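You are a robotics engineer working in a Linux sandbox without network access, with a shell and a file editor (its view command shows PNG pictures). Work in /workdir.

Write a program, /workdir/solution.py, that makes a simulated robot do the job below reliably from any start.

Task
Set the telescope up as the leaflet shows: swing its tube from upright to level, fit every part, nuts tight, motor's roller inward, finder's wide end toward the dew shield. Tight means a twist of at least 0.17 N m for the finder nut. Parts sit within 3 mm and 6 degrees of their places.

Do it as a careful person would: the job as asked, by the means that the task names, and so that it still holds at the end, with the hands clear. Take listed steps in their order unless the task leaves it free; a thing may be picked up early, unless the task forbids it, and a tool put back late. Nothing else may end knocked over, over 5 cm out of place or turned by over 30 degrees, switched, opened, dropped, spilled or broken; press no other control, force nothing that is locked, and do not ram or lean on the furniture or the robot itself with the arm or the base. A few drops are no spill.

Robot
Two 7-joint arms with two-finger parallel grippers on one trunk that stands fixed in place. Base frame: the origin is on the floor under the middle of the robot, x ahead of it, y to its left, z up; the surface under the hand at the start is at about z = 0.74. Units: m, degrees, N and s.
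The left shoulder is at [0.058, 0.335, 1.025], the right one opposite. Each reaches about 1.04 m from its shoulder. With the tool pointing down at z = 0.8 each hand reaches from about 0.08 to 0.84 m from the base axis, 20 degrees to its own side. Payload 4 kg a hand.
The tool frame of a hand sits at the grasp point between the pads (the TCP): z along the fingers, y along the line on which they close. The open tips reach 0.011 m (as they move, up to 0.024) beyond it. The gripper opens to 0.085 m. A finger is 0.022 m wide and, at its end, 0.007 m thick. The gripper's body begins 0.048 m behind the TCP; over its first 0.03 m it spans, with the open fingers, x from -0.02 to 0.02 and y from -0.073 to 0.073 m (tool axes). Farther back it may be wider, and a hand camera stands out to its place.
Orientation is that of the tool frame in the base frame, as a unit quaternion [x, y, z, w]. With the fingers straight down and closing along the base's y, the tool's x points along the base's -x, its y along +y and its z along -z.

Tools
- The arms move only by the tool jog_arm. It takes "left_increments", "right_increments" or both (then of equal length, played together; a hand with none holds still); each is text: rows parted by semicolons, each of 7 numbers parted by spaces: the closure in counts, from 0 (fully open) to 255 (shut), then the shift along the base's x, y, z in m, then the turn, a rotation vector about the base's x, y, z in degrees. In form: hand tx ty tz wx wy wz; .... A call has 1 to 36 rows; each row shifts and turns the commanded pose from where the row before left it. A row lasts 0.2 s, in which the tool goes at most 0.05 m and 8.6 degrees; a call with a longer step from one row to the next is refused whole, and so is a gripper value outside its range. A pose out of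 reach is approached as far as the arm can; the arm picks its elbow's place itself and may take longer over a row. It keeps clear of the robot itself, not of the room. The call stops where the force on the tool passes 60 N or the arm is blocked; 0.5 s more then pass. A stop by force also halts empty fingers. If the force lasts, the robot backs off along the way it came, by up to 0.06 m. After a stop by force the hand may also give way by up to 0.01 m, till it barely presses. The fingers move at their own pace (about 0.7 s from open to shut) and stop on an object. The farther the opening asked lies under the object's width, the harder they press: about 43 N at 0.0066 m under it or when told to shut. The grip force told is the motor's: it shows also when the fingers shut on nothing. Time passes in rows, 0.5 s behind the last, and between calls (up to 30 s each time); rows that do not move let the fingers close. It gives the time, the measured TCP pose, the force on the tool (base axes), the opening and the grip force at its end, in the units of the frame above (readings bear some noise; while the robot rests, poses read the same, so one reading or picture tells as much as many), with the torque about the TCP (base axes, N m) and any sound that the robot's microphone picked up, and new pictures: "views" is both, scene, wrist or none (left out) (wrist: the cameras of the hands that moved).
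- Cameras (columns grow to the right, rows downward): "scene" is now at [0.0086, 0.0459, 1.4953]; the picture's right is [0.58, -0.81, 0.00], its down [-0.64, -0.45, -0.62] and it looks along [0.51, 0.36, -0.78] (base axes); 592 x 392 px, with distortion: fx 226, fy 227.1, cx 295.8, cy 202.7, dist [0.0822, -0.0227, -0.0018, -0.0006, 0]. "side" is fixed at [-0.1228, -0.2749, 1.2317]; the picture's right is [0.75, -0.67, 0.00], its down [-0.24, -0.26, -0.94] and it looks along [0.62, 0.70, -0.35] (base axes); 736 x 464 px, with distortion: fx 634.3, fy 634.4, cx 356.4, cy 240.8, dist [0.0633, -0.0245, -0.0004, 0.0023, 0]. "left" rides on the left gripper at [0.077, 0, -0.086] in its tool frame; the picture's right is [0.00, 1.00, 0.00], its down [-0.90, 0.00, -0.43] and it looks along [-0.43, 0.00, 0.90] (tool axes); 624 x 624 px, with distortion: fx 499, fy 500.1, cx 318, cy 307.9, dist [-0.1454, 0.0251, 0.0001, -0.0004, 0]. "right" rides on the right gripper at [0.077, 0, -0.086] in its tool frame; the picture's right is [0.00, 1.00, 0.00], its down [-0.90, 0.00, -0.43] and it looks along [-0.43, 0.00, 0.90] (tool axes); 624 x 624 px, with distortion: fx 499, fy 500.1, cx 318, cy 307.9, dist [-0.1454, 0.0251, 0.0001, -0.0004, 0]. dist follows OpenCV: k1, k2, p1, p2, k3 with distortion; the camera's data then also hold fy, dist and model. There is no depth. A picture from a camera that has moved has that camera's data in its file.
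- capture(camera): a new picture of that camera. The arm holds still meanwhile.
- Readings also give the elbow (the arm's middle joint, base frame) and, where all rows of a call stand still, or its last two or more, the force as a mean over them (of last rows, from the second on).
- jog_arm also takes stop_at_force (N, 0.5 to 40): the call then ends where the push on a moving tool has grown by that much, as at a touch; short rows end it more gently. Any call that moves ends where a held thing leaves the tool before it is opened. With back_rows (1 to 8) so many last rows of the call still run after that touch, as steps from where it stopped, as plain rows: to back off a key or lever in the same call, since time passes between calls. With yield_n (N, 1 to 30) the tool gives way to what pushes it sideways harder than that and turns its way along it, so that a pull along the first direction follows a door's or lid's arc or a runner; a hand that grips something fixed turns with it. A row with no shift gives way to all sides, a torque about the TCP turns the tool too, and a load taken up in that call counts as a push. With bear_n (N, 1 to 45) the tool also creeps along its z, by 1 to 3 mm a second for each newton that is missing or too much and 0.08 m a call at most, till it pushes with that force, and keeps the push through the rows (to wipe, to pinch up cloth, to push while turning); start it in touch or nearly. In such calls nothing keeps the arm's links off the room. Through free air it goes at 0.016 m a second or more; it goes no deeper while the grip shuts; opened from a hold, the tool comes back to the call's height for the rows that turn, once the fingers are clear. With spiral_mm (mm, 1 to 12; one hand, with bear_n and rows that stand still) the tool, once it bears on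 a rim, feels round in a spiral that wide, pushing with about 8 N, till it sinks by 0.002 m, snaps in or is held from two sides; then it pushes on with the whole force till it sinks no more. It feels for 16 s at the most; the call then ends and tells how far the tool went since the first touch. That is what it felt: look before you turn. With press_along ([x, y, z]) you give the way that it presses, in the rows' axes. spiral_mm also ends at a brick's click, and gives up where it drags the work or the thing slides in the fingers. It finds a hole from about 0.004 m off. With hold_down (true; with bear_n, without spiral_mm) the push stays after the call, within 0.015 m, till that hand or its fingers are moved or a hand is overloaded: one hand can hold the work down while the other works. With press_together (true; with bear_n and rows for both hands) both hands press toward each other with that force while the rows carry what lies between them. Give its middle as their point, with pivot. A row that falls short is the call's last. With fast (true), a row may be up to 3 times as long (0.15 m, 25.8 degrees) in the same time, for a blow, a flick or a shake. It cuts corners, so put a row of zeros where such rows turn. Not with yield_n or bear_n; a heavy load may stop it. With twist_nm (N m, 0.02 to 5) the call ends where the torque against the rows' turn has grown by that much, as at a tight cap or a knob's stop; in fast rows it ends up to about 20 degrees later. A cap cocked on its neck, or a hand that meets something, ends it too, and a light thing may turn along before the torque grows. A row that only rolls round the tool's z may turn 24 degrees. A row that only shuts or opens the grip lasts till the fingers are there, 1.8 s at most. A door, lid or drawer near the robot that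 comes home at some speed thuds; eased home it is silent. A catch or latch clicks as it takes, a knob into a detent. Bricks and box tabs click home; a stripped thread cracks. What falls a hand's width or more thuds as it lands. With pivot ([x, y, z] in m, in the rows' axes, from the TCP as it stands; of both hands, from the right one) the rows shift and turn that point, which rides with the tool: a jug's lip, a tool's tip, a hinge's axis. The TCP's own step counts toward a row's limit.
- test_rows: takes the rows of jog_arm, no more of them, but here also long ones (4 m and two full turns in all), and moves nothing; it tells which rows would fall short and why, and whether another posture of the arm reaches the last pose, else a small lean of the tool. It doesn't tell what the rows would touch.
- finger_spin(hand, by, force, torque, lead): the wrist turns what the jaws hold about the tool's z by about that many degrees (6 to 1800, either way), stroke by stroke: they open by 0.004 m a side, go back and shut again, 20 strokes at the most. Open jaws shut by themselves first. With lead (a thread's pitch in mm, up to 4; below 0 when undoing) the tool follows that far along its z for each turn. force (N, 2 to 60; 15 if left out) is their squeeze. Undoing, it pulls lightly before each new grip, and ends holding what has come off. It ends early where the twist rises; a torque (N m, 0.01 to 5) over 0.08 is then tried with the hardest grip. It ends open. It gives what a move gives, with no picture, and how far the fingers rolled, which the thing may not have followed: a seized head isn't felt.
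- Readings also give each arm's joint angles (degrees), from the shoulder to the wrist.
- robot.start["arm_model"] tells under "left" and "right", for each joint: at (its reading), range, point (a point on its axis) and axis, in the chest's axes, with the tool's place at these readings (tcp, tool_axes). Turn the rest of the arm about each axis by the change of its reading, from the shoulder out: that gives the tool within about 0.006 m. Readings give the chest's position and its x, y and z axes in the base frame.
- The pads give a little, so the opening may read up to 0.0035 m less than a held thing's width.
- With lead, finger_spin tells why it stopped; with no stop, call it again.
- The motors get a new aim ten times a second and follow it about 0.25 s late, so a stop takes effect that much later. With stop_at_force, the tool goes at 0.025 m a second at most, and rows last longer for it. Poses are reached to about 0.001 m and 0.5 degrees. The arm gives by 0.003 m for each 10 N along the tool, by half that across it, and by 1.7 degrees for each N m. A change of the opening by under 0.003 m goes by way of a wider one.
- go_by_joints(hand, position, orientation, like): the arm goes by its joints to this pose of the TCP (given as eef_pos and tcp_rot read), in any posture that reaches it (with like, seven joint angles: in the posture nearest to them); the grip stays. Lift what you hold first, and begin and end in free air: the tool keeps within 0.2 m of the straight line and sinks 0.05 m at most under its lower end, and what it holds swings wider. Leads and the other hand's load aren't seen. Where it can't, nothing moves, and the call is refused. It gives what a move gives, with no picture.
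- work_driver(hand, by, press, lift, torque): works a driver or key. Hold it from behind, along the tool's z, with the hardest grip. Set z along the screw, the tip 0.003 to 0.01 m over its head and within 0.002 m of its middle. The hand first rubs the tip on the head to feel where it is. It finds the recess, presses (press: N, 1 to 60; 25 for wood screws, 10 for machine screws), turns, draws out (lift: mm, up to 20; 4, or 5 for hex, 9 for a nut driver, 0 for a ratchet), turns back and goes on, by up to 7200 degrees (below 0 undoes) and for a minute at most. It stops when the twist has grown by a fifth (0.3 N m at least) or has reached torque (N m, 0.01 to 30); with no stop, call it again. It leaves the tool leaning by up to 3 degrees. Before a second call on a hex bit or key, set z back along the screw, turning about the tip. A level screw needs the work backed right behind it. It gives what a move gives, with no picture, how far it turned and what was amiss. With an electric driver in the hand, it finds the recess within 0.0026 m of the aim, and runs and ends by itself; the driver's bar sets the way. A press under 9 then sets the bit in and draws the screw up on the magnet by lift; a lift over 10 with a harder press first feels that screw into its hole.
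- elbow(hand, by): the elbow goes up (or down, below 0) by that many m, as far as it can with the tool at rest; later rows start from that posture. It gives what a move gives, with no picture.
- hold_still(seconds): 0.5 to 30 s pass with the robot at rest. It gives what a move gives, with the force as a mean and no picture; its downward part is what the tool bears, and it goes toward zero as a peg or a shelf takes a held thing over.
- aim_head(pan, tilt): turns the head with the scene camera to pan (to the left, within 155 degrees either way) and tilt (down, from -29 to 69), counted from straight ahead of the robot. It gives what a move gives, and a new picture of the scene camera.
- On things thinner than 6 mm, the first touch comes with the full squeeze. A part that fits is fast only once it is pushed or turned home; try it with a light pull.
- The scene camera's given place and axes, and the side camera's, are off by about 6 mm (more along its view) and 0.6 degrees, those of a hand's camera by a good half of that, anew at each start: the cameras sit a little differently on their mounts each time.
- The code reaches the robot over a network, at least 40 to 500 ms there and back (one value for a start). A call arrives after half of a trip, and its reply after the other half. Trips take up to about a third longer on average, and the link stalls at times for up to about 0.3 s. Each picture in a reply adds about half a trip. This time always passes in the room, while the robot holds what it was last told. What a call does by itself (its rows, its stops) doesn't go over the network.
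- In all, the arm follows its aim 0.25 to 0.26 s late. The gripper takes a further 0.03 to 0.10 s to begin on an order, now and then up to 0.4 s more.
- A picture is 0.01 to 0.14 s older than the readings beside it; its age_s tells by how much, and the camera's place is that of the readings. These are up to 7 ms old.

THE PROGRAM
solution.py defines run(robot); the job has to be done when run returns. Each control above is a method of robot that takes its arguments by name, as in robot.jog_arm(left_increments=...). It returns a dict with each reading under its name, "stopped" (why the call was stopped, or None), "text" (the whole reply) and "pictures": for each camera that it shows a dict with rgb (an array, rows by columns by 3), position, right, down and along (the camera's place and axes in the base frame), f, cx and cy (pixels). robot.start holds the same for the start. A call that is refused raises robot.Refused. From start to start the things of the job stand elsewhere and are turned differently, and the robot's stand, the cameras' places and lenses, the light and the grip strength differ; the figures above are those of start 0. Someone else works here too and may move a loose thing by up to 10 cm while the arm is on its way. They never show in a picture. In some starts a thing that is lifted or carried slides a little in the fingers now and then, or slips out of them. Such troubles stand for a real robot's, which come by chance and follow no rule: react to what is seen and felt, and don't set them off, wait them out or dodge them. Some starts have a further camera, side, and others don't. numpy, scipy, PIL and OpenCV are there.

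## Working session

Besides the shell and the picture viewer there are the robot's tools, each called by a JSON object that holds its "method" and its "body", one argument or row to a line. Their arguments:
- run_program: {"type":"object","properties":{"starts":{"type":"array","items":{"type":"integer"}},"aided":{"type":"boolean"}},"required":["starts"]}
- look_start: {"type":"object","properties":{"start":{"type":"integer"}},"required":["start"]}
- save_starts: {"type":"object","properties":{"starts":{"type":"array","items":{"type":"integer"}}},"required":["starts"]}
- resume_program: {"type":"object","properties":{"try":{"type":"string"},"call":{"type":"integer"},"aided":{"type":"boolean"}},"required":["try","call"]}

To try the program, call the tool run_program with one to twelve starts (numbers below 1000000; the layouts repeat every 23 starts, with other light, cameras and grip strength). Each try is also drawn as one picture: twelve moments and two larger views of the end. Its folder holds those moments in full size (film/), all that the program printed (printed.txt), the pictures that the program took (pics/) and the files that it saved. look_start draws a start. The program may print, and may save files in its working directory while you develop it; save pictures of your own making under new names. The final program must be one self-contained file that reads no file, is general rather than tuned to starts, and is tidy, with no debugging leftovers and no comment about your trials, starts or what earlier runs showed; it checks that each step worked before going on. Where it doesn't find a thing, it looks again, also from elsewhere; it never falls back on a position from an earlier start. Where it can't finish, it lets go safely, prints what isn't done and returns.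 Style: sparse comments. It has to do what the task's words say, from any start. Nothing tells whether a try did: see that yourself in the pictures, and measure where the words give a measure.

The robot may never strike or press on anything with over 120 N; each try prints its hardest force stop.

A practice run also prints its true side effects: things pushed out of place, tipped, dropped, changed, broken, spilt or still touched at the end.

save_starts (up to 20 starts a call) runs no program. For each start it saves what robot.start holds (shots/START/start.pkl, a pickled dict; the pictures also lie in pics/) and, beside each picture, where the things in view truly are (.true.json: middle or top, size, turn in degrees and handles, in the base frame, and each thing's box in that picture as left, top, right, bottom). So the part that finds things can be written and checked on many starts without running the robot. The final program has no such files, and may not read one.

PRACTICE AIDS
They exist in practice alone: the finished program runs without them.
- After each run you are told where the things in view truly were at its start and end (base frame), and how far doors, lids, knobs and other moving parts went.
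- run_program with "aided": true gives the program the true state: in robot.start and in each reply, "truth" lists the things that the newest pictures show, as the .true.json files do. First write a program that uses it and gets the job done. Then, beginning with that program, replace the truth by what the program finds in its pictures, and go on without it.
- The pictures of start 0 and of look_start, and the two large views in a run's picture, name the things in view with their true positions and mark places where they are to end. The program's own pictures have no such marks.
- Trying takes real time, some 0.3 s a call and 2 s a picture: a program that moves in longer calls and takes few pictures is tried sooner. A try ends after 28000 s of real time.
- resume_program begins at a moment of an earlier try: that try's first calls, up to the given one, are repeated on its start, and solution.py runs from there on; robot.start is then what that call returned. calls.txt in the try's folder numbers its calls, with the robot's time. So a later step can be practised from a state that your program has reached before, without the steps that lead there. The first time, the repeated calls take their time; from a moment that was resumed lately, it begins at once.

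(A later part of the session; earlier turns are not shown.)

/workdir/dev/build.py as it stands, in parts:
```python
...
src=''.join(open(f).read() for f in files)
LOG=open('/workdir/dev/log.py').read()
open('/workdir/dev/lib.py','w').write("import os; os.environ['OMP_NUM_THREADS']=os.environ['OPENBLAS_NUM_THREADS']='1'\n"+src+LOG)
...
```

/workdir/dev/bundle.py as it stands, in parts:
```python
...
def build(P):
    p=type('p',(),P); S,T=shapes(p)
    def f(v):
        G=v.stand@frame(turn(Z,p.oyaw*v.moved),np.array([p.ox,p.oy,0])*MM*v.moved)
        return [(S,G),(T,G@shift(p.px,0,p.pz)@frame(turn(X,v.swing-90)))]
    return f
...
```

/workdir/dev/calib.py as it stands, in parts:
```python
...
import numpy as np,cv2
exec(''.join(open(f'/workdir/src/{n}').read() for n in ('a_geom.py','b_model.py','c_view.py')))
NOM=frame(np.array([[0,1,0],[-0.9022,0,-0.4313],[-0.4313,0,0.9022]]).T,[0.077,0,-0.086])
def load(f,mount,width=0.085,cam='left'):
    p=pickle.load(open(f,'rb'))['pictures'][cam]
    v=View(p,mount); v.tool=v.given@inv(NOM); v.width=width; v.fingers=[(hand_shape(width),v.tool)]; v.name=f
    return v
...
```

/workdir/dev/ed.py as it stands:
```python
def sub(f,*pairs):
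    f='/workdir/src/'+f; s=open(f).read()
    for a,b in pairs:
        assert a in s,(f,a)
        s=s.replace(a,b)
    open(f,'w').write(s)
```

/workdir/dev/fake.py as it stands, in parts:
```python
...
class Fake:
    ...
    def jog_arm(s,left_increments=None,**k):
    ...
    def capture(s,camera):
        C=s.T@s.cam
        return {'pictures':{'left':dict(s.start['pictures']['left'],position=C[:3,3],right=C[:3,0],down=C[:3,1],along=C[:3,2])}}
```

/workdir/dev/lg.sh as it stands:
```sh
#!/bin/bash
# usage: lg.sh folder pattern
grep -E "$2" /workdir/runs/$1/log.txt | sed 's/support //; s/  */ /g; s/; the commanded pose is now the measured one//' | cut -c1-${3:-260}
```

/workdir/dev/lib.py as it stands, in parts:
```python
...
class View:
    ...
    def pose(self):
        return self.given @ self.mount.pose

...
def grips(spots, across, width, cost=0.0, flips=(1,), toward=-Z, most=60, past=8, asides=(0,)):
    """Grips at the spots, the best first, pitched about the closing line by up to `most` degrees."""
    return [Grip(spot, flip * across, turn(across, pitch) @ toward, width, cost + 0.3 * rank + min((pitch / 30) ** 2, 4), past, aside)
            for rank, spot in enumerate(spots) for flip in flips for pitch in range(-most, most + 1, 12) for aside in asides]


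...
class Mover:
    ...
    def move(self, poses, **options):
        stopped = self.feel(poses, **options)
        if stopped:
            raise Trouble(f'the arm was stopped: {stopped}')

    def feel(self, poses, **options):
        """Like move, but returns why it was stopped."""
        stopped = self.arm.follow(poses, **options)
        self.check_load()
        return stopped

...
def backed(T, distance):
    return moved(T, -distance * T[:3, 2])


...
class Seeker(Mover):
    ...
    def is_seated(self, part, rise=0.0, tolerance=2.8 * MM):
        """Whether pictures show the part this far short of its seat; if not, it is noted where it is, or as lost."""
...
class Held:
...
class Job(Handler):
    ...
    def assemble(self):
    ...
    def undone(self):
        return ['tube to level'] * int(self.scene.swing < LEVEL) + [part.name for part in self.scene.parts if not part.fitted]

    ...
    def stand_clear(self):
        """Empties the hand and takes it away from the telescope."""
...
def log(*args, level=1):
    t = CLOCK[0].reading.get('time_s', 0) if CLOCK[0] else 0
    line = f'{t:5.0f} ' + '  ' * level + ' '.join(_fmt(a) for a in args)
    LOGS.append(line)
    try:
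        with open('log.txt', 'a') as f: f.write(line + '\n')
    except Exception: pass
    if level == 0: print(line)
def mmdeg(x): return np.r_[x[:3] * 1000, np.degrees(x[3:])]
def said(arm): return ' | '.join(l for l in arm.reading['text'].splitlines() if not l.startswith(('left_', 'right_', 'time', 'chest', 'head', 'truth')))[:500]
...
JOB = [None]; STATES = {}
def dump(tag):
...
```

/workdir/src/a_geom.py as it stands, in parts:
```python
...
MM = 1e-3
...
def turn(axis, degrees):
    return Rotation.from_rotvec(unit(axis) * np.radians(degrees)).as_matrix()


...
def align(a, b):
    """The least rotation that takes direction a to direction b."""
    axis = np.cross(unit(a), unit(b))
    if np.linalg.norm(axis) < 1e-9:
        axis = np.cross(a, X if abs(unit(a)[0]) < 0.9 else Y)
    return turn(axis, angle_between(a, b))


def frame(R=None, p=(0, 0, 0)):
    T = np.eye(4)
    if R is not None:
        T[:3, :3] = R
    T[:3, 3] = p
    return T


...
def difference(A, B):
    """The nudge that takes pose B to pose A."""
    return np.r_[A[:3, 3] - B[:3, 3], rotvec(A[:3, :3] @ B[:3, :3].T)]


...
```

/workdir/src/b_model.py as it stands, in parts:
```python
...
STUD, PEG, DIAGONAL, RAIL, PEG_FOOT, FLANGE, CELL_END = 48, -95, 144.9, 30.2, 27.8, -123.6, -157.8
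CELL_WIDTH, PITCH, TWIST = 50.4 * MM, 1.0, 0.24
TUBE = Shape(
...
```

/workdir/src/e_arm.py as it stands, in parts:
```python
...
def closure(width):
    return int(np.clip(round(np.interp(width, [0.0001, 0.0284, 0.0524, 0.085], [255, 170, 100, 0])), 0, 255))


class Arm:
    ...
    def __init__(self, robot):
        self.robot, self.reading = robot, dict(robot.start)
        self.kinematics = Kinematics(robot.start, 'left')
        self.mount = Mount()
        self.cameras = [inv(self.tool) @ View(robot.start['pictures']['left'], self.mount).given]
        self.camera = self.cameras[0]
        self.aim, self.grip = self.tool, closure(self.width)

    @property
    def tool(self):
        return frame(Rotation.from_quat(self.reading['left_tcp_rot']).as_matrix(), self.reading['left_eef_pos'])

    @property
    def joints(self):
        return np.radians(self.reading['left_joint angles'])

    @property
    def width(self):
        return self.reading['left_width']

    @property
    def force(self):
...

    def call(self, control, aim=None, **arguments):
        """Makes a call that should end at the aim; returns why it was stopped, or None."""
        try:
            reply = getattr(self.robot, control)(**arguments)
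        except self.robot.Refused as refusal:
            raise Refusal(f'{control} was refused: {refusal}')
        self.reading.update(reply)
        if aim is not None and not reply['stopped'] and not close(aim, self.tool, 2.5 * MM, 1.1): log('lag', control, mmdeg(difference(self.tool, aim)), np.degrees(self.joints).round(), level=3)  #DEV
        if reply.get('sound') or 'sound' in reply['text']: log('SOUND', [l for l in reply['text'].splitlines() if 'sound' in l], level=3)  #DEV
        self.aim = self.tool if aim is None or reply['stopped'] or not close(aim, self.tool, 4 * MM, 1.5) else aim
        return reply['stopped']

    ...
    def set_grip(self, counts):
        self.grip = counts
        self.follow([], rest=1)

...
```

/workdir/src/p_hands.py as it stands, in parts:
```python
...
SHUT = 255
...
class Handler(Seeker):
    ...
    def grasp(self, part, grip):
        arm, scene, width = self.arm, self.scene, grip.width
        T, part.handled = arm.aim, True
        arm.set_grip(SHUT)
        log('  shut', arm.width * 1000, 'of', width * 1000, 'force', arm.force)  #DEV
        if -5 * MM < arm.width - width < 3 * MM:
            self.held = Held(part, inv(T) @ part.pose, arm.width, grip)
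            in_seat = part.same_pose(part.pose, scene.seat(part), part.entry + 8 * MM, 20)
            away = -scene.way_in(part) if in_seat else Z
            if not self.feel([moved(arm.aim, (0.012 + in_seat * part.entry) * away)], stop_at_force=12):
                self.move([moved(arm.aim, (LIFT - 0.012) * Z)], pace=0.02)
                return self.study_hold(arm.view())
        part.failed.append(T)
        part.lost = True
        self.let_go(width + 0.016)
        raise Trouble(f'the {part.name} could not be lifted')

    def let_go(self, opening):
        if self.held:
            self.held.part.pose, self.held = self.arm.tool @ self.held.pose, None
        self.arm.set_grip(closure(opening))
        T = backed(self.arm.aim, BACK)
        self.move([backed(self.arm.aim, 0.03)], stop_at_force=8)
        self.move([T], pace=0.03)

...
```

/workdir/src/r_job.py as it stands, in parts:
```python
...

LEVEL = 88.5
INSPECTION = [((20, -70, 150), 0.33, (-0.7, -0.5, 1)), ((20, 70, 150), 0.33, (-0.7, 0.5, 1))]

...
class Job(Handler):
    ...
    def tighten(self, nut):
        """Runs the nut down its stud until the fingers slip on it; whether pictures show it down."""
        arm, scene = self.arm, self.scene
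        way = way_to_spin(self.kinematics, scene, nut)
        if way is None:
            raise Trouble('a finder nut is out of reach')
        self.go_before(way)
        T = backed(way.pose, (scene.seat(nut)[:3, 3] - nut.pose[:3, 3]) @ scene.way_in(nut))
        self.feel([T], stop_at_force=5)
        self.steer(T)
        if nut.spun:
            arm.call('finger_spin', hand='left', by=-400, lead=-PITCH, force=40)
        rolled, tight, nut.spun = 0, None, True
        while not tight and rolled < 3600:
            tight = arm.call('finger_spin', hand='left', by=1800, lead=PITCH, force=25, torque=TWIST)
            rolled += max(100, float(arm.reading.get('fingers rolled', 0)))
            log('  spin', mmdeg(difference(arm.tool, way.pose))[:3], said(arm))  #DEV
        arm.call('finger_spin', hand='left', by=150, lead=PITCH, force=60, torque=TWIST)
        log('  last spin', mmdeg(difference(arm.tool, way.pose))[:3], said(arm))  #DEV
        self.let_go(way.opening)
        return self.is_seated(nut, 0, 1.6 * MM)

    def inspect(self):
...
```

{"method": "resume_program", "body": {
  "try": "021_start27",
  "call": 325,
  "aided": true
}}

```text
start 27: the program ran to its end; ended at 887 s after 84 calls; force stops 0; side effects: none; picture: runs/025_start27/film.png
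truly, at the start (base frame, m): roller motor middle [0.272, 0.502, 0.77], turned 53.0 degrees; battery pack middle [0.291, 0.741, 0.766], turned 61.0 degrees; keypad middle [0.271, 0.61, 0.76], turned 44.0 degrees; blue eyepiece middle [0.62, 0.163, 0.769], turned 52.0 degrees; green eyepiece middle [0.3, 0.111, 0.775], turned -109.0 degrees; red eyepiece middle [0.346, 0.001, 0.773], turned 128.0 degrees; barlow lens middle [0.65, 0.299, 0.77], turned 36.0 degrees; counterweight middle [0.255, 0.209, 0.76], turned 159.0 degrees; dew shield middle [0.52, 0.675, 0.781], turned -5.0 degrees; finder bracket middle [0.499, 0.167, 0.764], turned -4.0 degrees; finder scope middle [0.424, 0.717, 0.772], turned -32.0 degrees; finder nut middle [0.294, 0.414, 0.756], turned 137.0 degrees; finder nut middle [0.306, 0.274, 0.756], turned 118.0 degrees; telescope tube middle [0.488, 0.412, 0.956], turned to -0.0 degrees (shut 0.0, open 90.0); telescope stand middle [0.45, 0.41, 0.857], turned -90.0 degrees; telescope leaflet middle [0.709, 0.667, 0.873], turned -87.0 degrees
truly, at the end (base frame, m): roller motor middle [0.419, 0.463, 0.949], turned -90.0 degrees; battery pack middle [0.401, 0.537, 0.784], turned 90.0 degrees; keypad middle [0.402, 0.404, 0.778], turned 90.0 degrees; blue eyepiece middle [0.402, 0.34, 0.798], turned -23.0 degrees; green eyepiece middle [0.402, 0.282, 0.795], turned 38.0 degrees; red eyepiece middle [0.346, 0.001, 0.773], turned 128.0 degrees; barlow lens middle [0.65, 0.299, 0.77], turned 36.0 degrees; counterweight middle [0.49, 0.315, 0.988], turned 130.0 degrees; dew shield middle [0.49, 0.256, 0.948], turned 11.0 degrees; finder bracket middle [0.491, 0.41, 0.994], turned 90.0 degrees; finder scope middle [0.424, 0.717, 0.772], turned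 -32.0 degrees; finder nut middle [0.294, 0.414, 0.756], turned 137.0 degrees; finder nut middle [0.49, 0.362, 0.992], turned -33.0 degrees; telescope tube middle [0.487, 0.403, 0.951], turned to 90.0 degrees (shut 0.0, open 90.0); telescope stand middle [0.45, 0.41, 0.857], turned -90.0 degrees; telescope board middle [0.405, 0.41, 0.75], turned -90.0 degrees
truly, parts that move: telescope tube turns from 0 (shut) to 90 (open) degrees: -0 at the start, -0 to 90 on the way, 90 at the end
{'name': 'finder nut', 'centre': [0.49, 0.362, 0.992], 'size': [0.025, 0.025, 0.015], 'yaw': -32.0, 'tilt': 0, 'foot_top_z': [0.985, 1.0]}
undo -0.07@-31 -0.12@-31 -0.07@-30 -0.10@-28 -0.06@-26 -0.03@-24 -0.06@-22 -0.04@-19 -0.04@-17 -0.07@-15 -0.01@-13 -0.04@-11 -0.03@-9 -0.01@-7 0.01@-5 0.02@-3
redo 0.04@-4 0.00@-6 0.07@-7 0.03@-9 0.02@-10 0.03@-13 0.03@-14 0.03@-16 0.04@-18 0.06@-20 0.03@-22 0.10@-23 0.11@-25 0.10@-26 0.10@-27 0.12@-29 0.11@-30 0.09@-31 0.11@-31 0.09@-31 0.08@-31 0.13@-31
None
```

```bash
cd /workdir
cat > solution.py <<'E'
import numpy as np
def run(robot):
    def nut():
        r=robot.capture(camera='left')
        return int([t for t in r['truth'] if t['name']=='finder nut' and t['centre'][2]>0.9][0]['yaw'])
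    Z='255 0 0 0 0 0 0'
    def jog(*rows,**o): return robot.jog_arm(left_increments=';'.join(rows),**o)
    r=jog(*['150 0 0 0 0 0 7.5']*10); j0=r['left_joint angles'][6]; z0=r['left_eef_pos'][2]-0.0035
    def home():
        r=jog('150 0 0 0 0 0 0'); d=r['left_joint angles'][6]-j0
        jog(*[f"150 0 0 {(z0-r['left_eef_pos'][2])/12:.5f} 0 0 {d/12:.3f}"]*12)
    home(); print(nut())
    for k in range(2):
        out=[]
        for i in range(6):
            r=jog('120 0 0 0 0 0 0','120 0 0 0 0 0 -5',Z,Z,Z); out.append(f"{r['left_torque'][2]:.2f}@{nut()}")
        print('impacts',*out); home()
    for k in range(2):
        out=[]
        for i in range(6):
            r=jog('120 0 0 0 0 0 0','120 0 0 0 0 0 1',Z,'255 0 0 0 0 0 -6',Z); out.append(f"{r['left_torque'][2]:.2f}@{nut()}")
        print('regrip and roll',*out); home()
    out=[]
    for k in range(4):
        r=jog(Z,*['255 0 0 0 0 0 -2']*33); out.append(nut()); home()
    print('long slow rolls',out); out=[]
    for k in range(4):
        r=robot.finger_spin(hand='left',by=40,lead=1.0,force=60,torque=0.4); out.append(nut()); home()
    print('finger spins',out); out=[]
    for k in range(3):
        r=jog(Z,Z,*['255 0 0 0 0 0 -24']*3,Z,Z,fast=True); out.append(nut()); home()
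    print('fast',out)
E
```

```text
(no output)
```

{"method": "resume_program", "body": {
  "try": "021_start27",
  "call": 325,
  "aided": true
}}

```text
start 27: the program ran to its end; ended at 1011 s after 104 calls; force stops 0; side effects: none; picture: runs/026_start27/film.png
truly, at the start (base frame, m): roller motor middle [0.272, 0.502, 0.77], turned 53.0 degrees; battery pack middle [0.291, 0.741, 0.766], turned 61.0 degrees; keypad middle [0.271, 0.61, 0.76], turned 44.0 degrees; blue eyepiece middle [0.62, 0.163, 0.769], turned 52.0 degrees; green eyepiece middle [0.3, 0.111, 0.775], turned -109.0 degrees; red eyepiece middle [0.346, 0.001, 0.773], turned 128.0 degrees; barlow lens middle [0.65, 0.299, 0.77], turned 36.0 degrees; counterweight middle [0.255, 0.209, 0.76], turned 159.0 degrees; dew shield middle [0.52, 0.675, 0.781], turned -5.0 degrees; finder bracket middle [0.499, 0.167, 0.764], turned -4.0 degrees; finder scope middle [0.424, 0.717, 0.772], turned -32.0 degrees; finder nut middle [0.294, 0.414, 0.756], turned 137.0 degrees; finder nut middle [0.306, 0.274, 0.756], turned 118.0 degrees; telescope tube middle [0.488, 0.412, 0.956], turned to -0.0 degrees (shut 0.0, open 90.0); telescope stand middle [0.45, 0.41, 0.857], turned -90.0 degrees; telescope leaflet middle [0.709, 0.667, 0.873], turned -87.0 degrees
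truly, at the end (base frame, m): roller motor middle [0.419, 0.463, 0.949], turned -90.0 degrees; battery pack middle [0.401, 0.537, 0.784], turned 90.0 degrees; keypad middle [0.402, 0.403, 0.778], turned 90.0 degrees; blue eyepiece middle [0.402, 0.34, 0.798], turned -23.0 degrees; green eyepiece middle [0.402, 0.282, 0.795], turned 38.0 degrees; red eyepiece middle [0.346, 0.001, 0.773], turned 128.0 degrees; barlow lens middle [0.65, 0.299, 0.77], turned 36.0 degrees; counterweight middle [0.49, 0.315, 0.988], turned 129.0 degrees; dew shield middle [0.49, 0.256, 0.948], turned 11.0 degrees; finder bracket middle [0.491, 0.41, 0.994], turned 90.0 degrees; finder scope middle [0.424, 0.717, 0.772], turned -32.0 degrees; finder nut middle [0.294, 0.414, 0.756], turned 137.0 degrees; finder nut middle [0.49, 0.362, 0.992], turned -37.0 degrees; telescope tube middle [0.487, 0.403, 0.951], turned to 90.0 degrees (shut 0.0, open 90.0); telescope stand middle [0.45, 0.41, 0.857], turned -90.0 degrees; telescope board middle [0.405, 0.41, 0.75], turned -90.0 degrees
truly, parts that move: telescope tube turns from 0 (shut) to 90 (open) degrees: -0 at the start, -0 to 90 on the way, 90 at the end
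-32
impacts -0.01@-32 -0.02@-32 -0.03@-32 0.02@-32 0.03@-32 0.00@-32
impacts 0.01@-32 -0.06@-32 -0.03@-32 0.02@-32 0.03@-32 0.01@-32
regrip and roll 0.04@-32 0.01@-32 0.14@-32 0.15@-32 0.11@-32 0.04@-32
regrip and roll 0.03@-32 0.05@-32 0.15@-32 0.13@-33 0.11@-33 0.06@-33
long slow rolls [-34, -34, -35, -36]
finger spins [-36, -36, -36, -36]
fast [-37, -37, -37]
```

```bash
cd /workdir && cat > solution.py <<'E'
import numpy as np
def run(robot):
    def nut():
        r=robot.capture(camera='left')
        return int([t for t in r['truth'] if t['name']=='finder nut' and t['centre'][2]>0.9][0]['yaw'])
    Z='255 0 0 0 0 0 0'
    def jog(*rows,**o): return robot.jog_arm(left_increments=';'.join(rows),**o)
    r=jog(*['150 0 0 0 0 0 7.5']*10); j0=r['left_joint angles'][6]; p0=np.array(r['left_eef_pos'])
    def home(off):
        r=jog('150 0 0 0 0 0 0'); d=r['left_joint angles'][6]-j0; e=(p0+np.array(off)/1000-r['left_eef_pos'])/12
        jog(*[f"150 {e[0]:.5f} {e[1]:.5f} {e[2]:.5f} 0 0 {d/12:.3f}"]*12)
    def sweep(off,step=2.5,n=24):
        home(off); jog(Z,Z); out=[]
        for i in range(n):
            r=jog(f'255 0 0 0 0 0 {-step}',Z); out.append((r['left_torque'][2],r['left_wrist_force']))
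        out.sort(reverse=True)
        print(off,step,[o[0] for o in out[:4]],out[0][1],nut())
    for k in range(3): sweep([0,0,-3.5])
    for k in range(3): sweep([0,0,-6.5])
    sweep([0,0,-7.5]); sweep([0,0,-6.5],1.2,50)
    sweep([0,1.5,-6]); sweep([1.5,0,-6])
    home([0,0,0])
E
```

```text
(no output)
```

{"method": "resume_program", "body": {
  "try": "021_start27",
  "call": 325,
  "aided": true
}}

```text
start 27: the program ran to its end; ended at 1142 s after 309 calls; force stops 0; side effects: none; picture: runs/027_start27/film.png
truly, at the start (base frame, m): roller motor middle [0.272, 0.502, 0.77], turned 53.0 degrees; battery pack middle [0.291, 0.741, 0.766], turned 61.0 degrees; keypad middle [0.271, 0.61, 0.76], turned 44.0 degrees; blue eyepiece middle [0.62, 0.163, 0.769], turned 52.0 degrees; green eyepiece middle [0.3, 0.111, 0.775], turned -109.0 degrees; red eyepiece middle [0.346, 0.001, 0.773], turned 128.0 degrees; barlow lens middle [0.65, 0.299, 0.77], turned 36.0 degrees; counterweight middle [0.255, 0.209, 0.76], turned 159.0 degrees; dew shield middle [0.52, 0.675, 0.781], turned -5.0 degrees; finder bracket middle [0.499, 0.167, 0.764], turned -4.0 degrees; finder scope middle [0.424, 0.717, 0.772], turned -32.0 degrees; finder nut middle [0.294, 0.414, 0.756], turned 137.0 degrees; finder nut middle [0.306, 0.274, 0.756], turned 118.0 degrees; telescope tube middle [0.488, 0.412, 0.956], turned to -0.0 degrees (shut 0.0, open 90.0); telescope stand middle [0.45, 0.41, 0.857], turned -90.0 degrees; telescope leaflet middle [0.709, 0.667, 0.873], turned -87.0 degrees
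truly, at the end (base frame, m): roller motor middle [0.42, 0.463, 0.949], turned -90.0 degrees; battery pack middle [0.402, 0.537, 0.784], turned 90.0 degrees; keypad middle [0.403, 0.403, 0.778], turned 90.0 degrees; blue eyepiece middle [0.403, 0.34, 0.798], turned -23.0 degrees; green eyepiece middle [0.403, 0.282, 0.795], turned 38.0 degrees; red eyepiece middle [0.346, 0.001, 0.773], turned 128.0 degrees; barlow lens middle [0.65, 0.299, 0.77], turned 36.0 degrees; counterweight middle [0.49, 0.315, 0.988], turned 129.0 degrees; dew shield middle [0.49, 0.256, 0.948], turned 11.0 degrees; finder bracket middle [0.491, 0.41, 0.994], turned 90.0 degrees; finder scope middle [0.424, 0.717, 0.772], turned -32.0 degrees; finder nut middle [0.294, 0.414, 0.756], turned 137.0 degrees; finder nut middle [0.49, 0.362, 0.992], turned -45.0 degrees; telescope tube middle [0.488, 0.403, 0.951], turned to 90.0 degrees (shut 0.0, open 90.0); telescope stand middle [0.45, 0.41, 0.857], turned -90.0 degrees; telescope board middle [0.405, 0.41, 0.75], turned -90.0 degrees
truly, parts that move: telescope tube turns from 0 (shut) to 90 (open) degrees: -0 at the start, -0 to 90 on the way, 90 at the end
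[0, 0, -3.5] 2.5 [0.18, 0.18, 0.17, 0.17] [3.0, 0.2, 0.3] -34
[0, 0, -3.5] 2.5 [0.21, 0.18, 0.17, 0.17] [2.6, 1.0, 2.1] -35
[0, 0, -3.5] 2.5 [0.22, 0.22, 0.21, 0.19] [0.1, 0.4, 0.6] -37
[0, 0, -6.5] 2.5 [0.26, 0.18, 0.17, 0.15] [0.2, 0.0, 0.4] -39
[0, 0, -6.5] 2.5 [0.25, 0.22, 0.17, 0.17] [2.4, 2.6, 0.6] -40
[0, 0, -6.5] 2.5 [0.22, 0.2, 0.19, 0.19] [0.3, -1.1, 0.9] -41
[0, 0, -7.5] 2.5 [0.23, 0.22, 0.21, 0.21] [1.7, 1.2, -5.4] -42
[0, 0, -6.5] 1.2 [0.23, 0.22, 0.22, 0.21] [-2.4, 2.7, -0.3] -44
[0, 1.5, -6] 2.5 [0.19, 0.18, 0.18, 0.17] [-0.4, -0.7, -0.7] -44
[1.5, 0, -6] 2.5 [0.22, 0.21, 0.2, 0.19] [-1.8, 1.4, 0.3] -45
```

```bash
cd /workdir
python3 - <<'E'
import sys; sys.path.insert(0,'/workdir/dev')
from ed import sub
sub('b_model.py',("CELL_WIDTH, PITCH, TWIST = 50.4 * MM, 1.0, 0.24","CELL_WIDTH, PITCH = 50.4 * MM, 1.0"))
sub('e_arm.py',("""    def call(self, control""","""    @property
    def twist(self):
        \"\"\"The torque against a right-hand turn about the tool's z.\"\"\"
        return -self.tool[:3, 2] @ self.reading['left_torque']

    def call(self, control"""))
sub('p_hands.py',("'force', arm.force)  #DEV\n        if -5","'force', arm.force, 'gf', arm.reading['left_gripper_force'])  #DEV\n        if -5"))
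sub('r_job.py',("LEVEL = 88.5\n","LEVEL = 89\nSNUG, TIGHT, AMPLY_TIGHT = 0.11, 0.17, 0.25\n"),
("""        \"\"\"Runs the nut down its stud until the fingers slip on it; whether pictures show it down.\"\"\"""",
"""        \"\"\"Runs the nut down its stud and nips it up; whether it holds the twist and pictures show it down.\"\"\""""),
("""        rolled, tight, nut.spun = 0, None, True
        while not tight and rolled < 3600:
            tight = arm.call('finger_spin', hand='left', by=1800, lead=PITCH, force=25, torque=TWIST)
""","""        rolled, twist, nut.spun = 0, 0, True
        while twist < SNUG and rolled < 3600:
            stopped = arm.call('finger_spin', hand='left', by=1800, lead=PITCH, force=25, torque=SNUG)
"""),
("""        arm.call('finger_spin', hand='left', by=150, lead=PITCH, force=60, torque=TWIST)
        log('  last spin', mmdeg(difference(arm.tool, way.pose))[:3], said(arm))  #DEV
        self.let_go(way.opening)
        return self.is_seated(nut, 0, 1.6 * MM)
""","""            if stopped or rolled > 2400:
                twist = self.nip_up(way)
        self.let_go(way.opening)
        return self.is_seated(nut, 0, 1.6 * MM) and twist > TIGHT

    def nip_up(self, way):
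        \"\"\"Turns the nut in small steps, over and over if the fingers slip on it; returns the most twist that it held.\"\"\"
        arm, start, most = self.arm, self.arm.tool, 0
        roll = np.degrees(arm.joints[6])
        middle = frame(align(start[:3, 2], way.pose[:3, 2]) @ start[:3, :3] @ turn(Z, np.clip(roll, -100, 100) - roll),
                       backed(way.pose, -2 * MM)[:3, 3])
        stroke = [middle @ frame(turn(Z, degrees)) for degrees in np.linspace(-30, 30, 25)]
        for _ in range(12):
            self.feel(stroke[:1], stop_at_force=6)
            arm.set_grip(SHUT)
            twists = [0]
            for T in stroke[1:]:
                if most < AMPLY_TIGHT:
                    self.move([T], rest=1)
                    twists.append(arm.twist)
                    most = max(most, np.mean(twists[-2:]))
            log('  nip', most, arm.width * 1000, arm.force, ' '.join(f'{100 * t:.0f}' for t in twists))  #DEV
            arm.set_grip(closure(way.opening))
            if not SNUG < most < AMPLY_TIGHT:
                break
        self.feel([frame(arm.aim[:3, :3], start[:3, 3])], stop_at_force=6)
        return most
"""))
E
grep -n "def align" -A6 src/a_geom.py; cat dev/run_x.py | head -30; cat dev/build.py; python3 dev/build.py
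```

```text
34:def align(a, b):
35-    """The least rotation that takes direction a to direction b."""
36-    axis = np.cross(unit(a), unit(b))
37-    if np.linalg.norm(axis) < 1e-9:
38-        axis = np.cross(a, X if abs(unit(a)[0]) < 0.9 else Y)
39-    return turn(axis, angle_between(a, b))
40-
def run(robot):
    for t in (0.24, 0.24, 0.3, 0.4, 0.55, 0.8):
        r = robot.finger_spin(hand='left', by=360, lead=1.0, torque=t)
        print(t, r['left_eef_pos'], r['stopped'], [l for l in r['text'].splitlines() if not l.startswith(('left', 'right_', 'time', 'chest', 'head', 'truth'))], [k for k in r if not k.startswith(('left', 'right', 'chest'))])
import sys,glob
args=[a for a in sys.argv[1:] if a!='final']; final='final' in sys.argv
files=sorted(glob.glob('/workdir/src/[a-y]_*.py'))
src=''.join(open(f).read() for f in files)
LOG=open('/workdir/dev/log.py').read()
open('/workdir/dev/lib.py','w').write("import os; os.environ['OMP_NUM_THREADS']=os.environ['OPENBLAS_NUM_THREADS']='1'\n"+src+LOG)
if final: src=''.join(l for l in src.splitlines(True) if '#DEV' not in l)
else: src+=LOG
open('/workdir/solution.py','w').write(src+''.join('\n\n'+open(f).read() for f in args))
```

```bash
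cd /workdir && cat > dev/res.py <<'E'
"""res.py folder tag [code]: builds solution.py that resumes from the dumped state; prints the call number"""
import sys,pickle,subprocess,base64
folder,tag=sys.argv[1:3]; code=sys.argv[3] if len(sys.argv)>3 else 'job.assemble()'
S=pickle.load(open(f'/workdir/runs/{folder}/states.pkl','rb'))
d=S[int(tag) if tag.isdigit() else tag]
calls=[l.split() for l in open(f'/workdir/runs/{folder}/calls.txt') if l.split() and l.split()[0].isdigit()]
n=max(int(c[0]) for c in calls if float(c[1])<=d['time']+0.06)
open('/tmp/run_res.py','w').write(f'''
def run(robot):
    import pickle,base64
    d=pickle.loads(base64.b64decode({base64.b64encode(pickle.dumps(d))!r}))
    class R:
        def __getattr__(s,k): return getattr(robot,k)
    r=R(); r.start=dict(robot.start); r.start.update(robot.hold_still(seconds=0.5)); r.start['pictures']=robot.capture(camera='left')['pictures']
    job=Job(r); s=job.scene; CLOCK[0]=job.arm; JOB[0]=job
    s.stand,s.ground,s.leaflet,s.swing=d['stand'],d['ground'],d['leaflet'],d['swing']
    for p,x in zip(s.parts,d['parts']): p.pose,p.fitted,p.handled,p.failed=x
    job.held=d['held'] and Held(s.parts[d['held'][0]],*d['held'][1:],s.parts[d['held'][0]].grips[0])
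    a=job.arm; a.mount.pose=d['mount']; a.mount.woods=d['woods']; a.camera=d['camera']; a.cameras=[a.camera]*3
    if job.held: a.grip=SHUT
    scene=s; P={{p.name.split()[0] if p.name[0]!='f' else p.name.split()[1]:p for p in reversed(s.parts)}}
    try:
        {code}
    except Exception as trouble:
        import traceback; log('STOPPED', traceback.format_exc(), level=0 if not isinstance(trouble, Trouble) else 1); dump('END')
        print(f'Stopped: {{trouble}}.')
    job.stand_clear(); print('undone',job.undone())
''')
subprocess.run(['python3','/workdir/dev/build.py','/tmp/run_res.py']); print('call',n,'time',d['time'])
E
python3 dev/res.py 021_start27 78 "nut=P['nut']; nut.pose=moved(scene.seat(nut),7*MM*Z); print(job.tighten(nut)); nut.fitted=True; job.assemble()"
```

```text
call 317 time 619.4
```

{"method": "resume_program", "body": {
  "try": "021_start27",
  "call": 317
}}

```text
start 27: the program ran to its end; ended at 2064 s after 862 calls; force stops 0; side effects: none; picture: runs/028_start27/film.png
truly, at the start (base frame, m): roller motor middle [0.272, 0.502, 0.77], turned 53.0 degrees; battery pack middle [0.291, 0.741, 0.766], turned 61.0 degrees; keypad middle [0.271, 0.61, 0.76], turned 44.0 degrees; blue eyepiece middle [0.62, 0.163, 0.769], turned 52.0 degrees; green eyepiece middle [0.3, 0.111, 0.775], turned -109.0 degrees; red eyepiece middle [0.346, 0.001, 0.773], turned 128.0 degrees; barlow lens middle [0.65, 0.299, 0.77], turned 36.0 degrees; counterweight middle [0.255, 0.209, 0.76], turned 159.0 degrees; dew shield middle [0.52, 0.675, 0.781], turned -5.0 degrees; finder bracket middle [0.499, 0.167, 0.764], turned -4.0 degrees; finder scope middle [0.424, 0.717, 0.772], turned -32.0 degrees; finder nut middle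 [0.294, 0.414, 0.756], turned 137.0 degrees; finder nut middle [0.306, 0.274, 0.756], turned 118.0 degrees; telescope tube middle [0.488, 0.412, 0.956], turned to -0.0 degrees (shut 0.0, open 90.0); telescope stand middle [0.45, 0.41, 0.857], turned -90.0 degrees; telescope leaflet middle [0.709, 0.667, 0.873], turned -87.0 degrees
truly, at the end (base frame, m): roller motor middle [0.42, 0.464, 0.949], turned -90.0 degrees; battery pack middle [0.402, 0.538, 0.784], turned 90.0 degrees; keypad middle [0.402, 0.404, 0.778], turned 90.0 degrees; blue eyepiece middle [0.402, 0.341, 0.798], turned -23.0 degrees; green eyepiece middle [0.402, 0.283, 0.795], turned 38.0 degrees; red eyepiece middle [0.49, 0.556, 1.043], turned 98.0 degrees; barlow lens middle [0.49, 0.556, 1.002], turned -65.0 degrees; counterweight middle [0.49, 0.315, 0.988], turned 112.0 degrees; dew shield middle [0.49, 0.256, 0.948], turned -78.0 degrees; finder bracket middle [0.491, 0.411, 0.994], turned 90.0 degrees; finder scope middle [0.49, 0.415, 1.02], turned -90.0 degrees; finder nut middle [0.49, 0.458, 0.992], turned 60.0 degrees; finder nut middle [0.49, 0.362, 0.992], turned -45.0 degrees; telescope tube middle [0.488, 0.404, 0.951], turned to 89.9 degrees (shut 0.0, open 90.0)
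truly, parts that move: telescope tube turns from 0 (shut) to 90 (open) degrees: -0 at the start, -0 to 90 on the way, 89.9 at the end
True
Trying again: the finder nut slipped out of the fingers.
Trying again: the fingers did not get round the finder nut.
undone []
```

```bash
cd /workdir && dev/lg.sh 028_start27 'spin|nip|seated. finder nut|TROUBLE|shut' 170 | sed 's/fingers rolled: //; s/strokes: //; s/the twist at the wrist rose to the torque asked for/TWIST/' | head -48
```

```text
 689 spin [-0.5 -0.0 4.7] 790.0 | 5
 753 spin [0.0 -0.3 3.9] 770.0 | 5
 819 spin [-0.8 0.1 3.2] 605.0 | 6 | stopped: TWIST
 844 nip 0.16 25.1 [-0.9 -0.5 0.0] 0 13 10 12 17 14 18 11 8 9 6 5 4 -2 0 13 17 15 12 12 16 9 10 5 2
 873 nip 0.185 24.8 [0.1 -0.5 -0.1] 0 -2 1 13 17 11 19 18 12 11 11 11 3 2 0 1 9 19 17 13 9 15 7 10 5
 902 nip 0.2 24.8 [-1.1 -0.7 1.5] 0 1 4 -7 9 12 18 14 13 10 12 6 4 -1 3 -4 8 8 22 18 13 15 12 13 6
 929 nip 0.22 24.8 [-0.4 0.2 0.3] 0 4 0 -0 5 11 16 28 13 14 9 8 6 3 6 2 6 7 17 15 13 13 19 12 5
 956 nip 0.22 25.3 [-0.2 -0.3 0.3] 0 10 1 1 -1 7 17 19 17 18 15 12 5 4 5 6 -6 8 17 22 20 15 14 10 8
 984 nip 0.22 24.4 [-0.3 1.0 0.1] 0 5 4 5 -4 -2 12 18 18 9 14 15 12 7 7 1 -1 -1 9 16 18 13 13 17 9
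 1013 nip 0.22 24.9 [-0.5 -0.4 2.5] 0 9 5 4 -4 -10 7 19 20 17 12 5 13 11 6 8 -1 -6 9 16 26 18 19 16 13
 1040 nip 0.22 24.5 [-0.2 -0.2 1.2] 0 10 7 5 0 4 3 17 20 18 10 16 14 10 5 5 1 2 6 14 23 18 18 12 10
 1067 nip 0.22 24.8 [-0.8 -0.8 2.9] 0 15 -0 1 3 4 3 8 22 16 20 17 12 15 7 -2 9 2 -3 12 18 23 21 15 14
 1094 nip 0.22 24.7 [-0.2 -0.6 0.9] 0 12 10 1 2 -1 -8 10 10 19 17 16 9 13 12 4 8 5 1 2 13 20 23 19 15
 1122 nip 0.22 24.5 [-0.3 -0.3 -0.4] 0 11 8 8 -0 4 -3 6 12 15 21 19 15 13 16 10 -2 4 3 6 9 17 18 18 17
 1149 nip 0.22 24.7 [-0.2 1.3 0.0] 0 13 10 4 1 1 -0 3 16 13 20 22 16 14 10 7 5 9 0 1 11 20 23 14 18
 1154 seated? finder nut [1.0 -0.3 1.3] 0.199 0.5 0.873
 1164 seated? finder nut [0.6 0.4 -0.4] 0.199 0.53 0.888
 1190 shut 24.8 of 25 force [-0.6 0.6 0.1] gf 21.6
 1194 TROUBLE the finder nut slipped out of the fingers
 1260 shut 24 of 25 force [0.1 0.4 0.6] gf 21.6
 1298 TROUBLE the fingers did not get round the finder nut
 1331 shut 23.9 of 25 force [0.7 -0.1 0.3] gf 22.2
 1354 seated? finder nut [-0.7 0.3 -0.8] 0.411 0.561 0.871
 1433 spin [-0.2 -0.8 5.1] 820.0 | 6
 1494 spin [0.4 -1.1 3.5] 720.0 | 5
 1562 spin [-0.1 -0.6 2.0] 630.0 | 6 | stopped: TWIST
 1587 nip 0.19 25.2 [0.5 0.5 0.8] 0 20 16 17 15 15 8 11 11 4 1 4 -7 6 17 21 16 13 17 9 9 6 6 5 3
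 1614 nip 0.19 24.9 [-0.7 -0.8 0.2] 0 -3 8 15 13 11 17 11 8 5 4 4 -1 2 6 13 16 14 20 14 12 12 8 6 2
 1641 nip 0.19 24.9 [0.5 0.1 -0.8] 0 -1 3 13 15 15 12 12 12 12 9 8 4 2 -5 8 12 18 19 14 18 9 9 8 8
 1669 nip 0.2 25 [-0.1 -0.7 -0.3] 0 5 -2 -0 15 13 17 16 18 15 9 9 10 3 3 2 10 20 20 16 15 11 12 14 7
 1696 nip 0.21 24.7 [-0.6 -0.7 0.0] 0 3 1 1 9 15 18 22 18 15 12 12 9 8 6 -2 5 14 12 25 17 10 9 8 12
 1725 nip 0.21 24.9 [1.0 0.2 -0.2] 0 10 5 -2 -8 13 15 19 19 13 9 4 10 4 3 4 -4 9 13 19 17 13 15 10 4
 1752 nip 0.21 24.7 [0.1 0.8 -0.5] 0 7 6 0 -2 7 12 15 20 20 16 7 6 12 9 -1 -0 2 16 15 22 13 12 10 11
 1779 nip 0.245 24.7 [0.7 0.2 1.2] 0 8 8 1 1 -3 9 18 21 13 16 11 13 12 6 6 0 1 13 16 26 23 20 11 12
 1806 nip 0.245 24.9 [0.1 -0.6 -0.7] 0 4 0 5 -1 -8 9 16 17 20 14 13 10 9 8 1 3 5 3 13 22 14 15 16 10
 1834 nip 0.245 24.8 [0.2 -0.2 -0.4] 0 8 7 1 2 -5 1 13 13 19 14 20 12 13 7 6 2 0 8 14 15 13 12 16 7
 1861 nip 0.245 24.8 [0.1 -0.7 1.5] 0 3 6 4 -1 1 6 10 17 16 22 12 10 13 6 1 6 2 -1 10 16 19 18 15 13
 1888 nip 0.245 24.7 [-0.4 -0.7 2.2] 0 12 9 -2 4 -2 0 9 20 20 15 19 19 13 9 9 3 7 -4 8 14 15 16 18 14
 1894 seated? finder nut [1.1 -0.6 -0.1] 0.588 0.566 0.876
 1915 shut 20 of 20.4 force [0.5 0.3 0.9] gf 21.8
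 1947 shut 39.2 of 39.4 force [-0.4 -0.1 3.0] gf 21.6
 1990 shut 36.8 of 36 force [-0.9 0.2 -1.1] gf 22.3
```

```bash
cd /workdir && python3 - <<'E'
import sys; sys.path.insert(0,'/workdir/dev')
from ed import sub
sub('r_job.py',("""            arm.set_grip(closure(way.opening))
            if not SNUG""","""            arm.set_grip(closure(way.opening - 4 * MM))
            if not SNUG"""))
E
python3 dev/build.py; head -20 dev/t_find.py; cat dev/t_drop.py
```

```text
import sys,time
from lay import *
import lib
from label import RUNS
cal=pickle.load(open('cal.pkl','rb'))
sel=[int(a) for a in sys.argv[1:]]; ALL=[]
old=lib.settled
def spy(*a):
    x=old(*a); ALL.append(x); return x
lib.settled=spy
for s,f in RUNS:
    if sel and s not in sel: continue
    m=Mount(); m.pose=cal[s][0]; V=run_views(f,m)[1:]; tr=Scene(); fill(tr,truth(s))
    sc=Scene(); sc.stand=sc.ground=cal[s][1]; sc.leaflet=cal[s][2]
    t0=time.time(); out=[]
    for p in sorted(sc.parts,key=lambda part: PLAINNESS.index(part.paint) - part.shape.reach * (part.shape is not FINDER)):
        ALL.clear(); x=sighting(sc,p,sc.looks(V,table_only=True))
        if x is None: out.append(f'{p.name}: NONE'); continue
        p.pose=x.pose
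        near=lambda T:min((q for q in tr.parts if q.name==p.name),key=lambda q:np.linalg.norm(q.middle-apply(T,p.shape.middle)))
"""virtual recovery from random dropped poses: t_drop.py seed count [part indices]"""
import sys,time,os
from lay import *
def drop(seed,parts):
    rng=np.random.default_rng(seed); s=int(rng.integers(23)); i=int(rng.choice(parts))
    k=Kinematics(start(s),'left'); sc=Scene(); fill(sc,truth(s))
    if i>=4: sc.move_stand(sc.stand,90)
    for p in sc.parts[:i]: p.pose=sc.seat(p); p.fitted=True
    p=sc.parts[i]; r=int(rng.integers(len(p.rests)))
    a=p.middle if p.pose is not None else sc.stand[:3,3]; b=sc.seat(p)[:3,3]
    while True:
        t=rng.random(); pt=a+(b-a)*t+rng.normal(size=3)*0.05
        T=sc.laid(p.shape,turn(Z,rng.random()*360)@p.rests[r],pt); P=apply(T,p.shape.points); P=P[P[:,2]>P[:,2].min()+5*MM]
        if apply(inv(sc.stand),pt)[0]>-0.23 and all(sh.clearance(Q,P,np.zeros(len(P)),0.01)>0 for sh,Q in sc.things(p)+[(BOARD,sc.ground)]): break
    p.pose=T; return s,k,sc,p,r
def recover(k,sc,p):
    out=[]
    for n in range(6):
        on=onward_ways(k,sc,p); b=best_grip(k,sc,p,p.pose,on)
        if not b: b=best_grip(k,sc,p,p.pose,on,-0.5*MM); out.append('tight')
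        if not b: return out+['NOGRIP']
        g,take=b; out.append(f'{g.cost:.1f}/{lean_of(take.pose):.0f}')
        w=way_to_seat(k,sc,p,inv(g.pose),g.width+MM,-MM)
        if w: return out+[f'seat/{lean_of(w.pose):.0f}']
        w=way_to_set_down(k,sc,p,inv(g.pose),g.width)
        if not w: return out+['NOREST']
        p.pose=w.pose@inv(g.pose); out.append(f'rest{angle_between(p.pose[:3,2],Z):.0f}/{lean_of(w.pose):.0f}')
    return out+['LOOP']
if __name__=='__main__':
    parts=[int(a) for a in sys.argv[3:]] or list(range(13))
    for seed in range(int(sys.argv[1]),int(sys.argv[1])+int(sys.argv[2])):
        t0=time.time(); s,k,sc,p,r=drop(seed,parts); at=(apply(inv(sc.stand),p.middle)*1000).round().astype(int)
        print(seed,'L',s,p.name,'r',r,at,*recover(k,sc,p),f'{time.time()-t0:.0f}s',flush=True)
```

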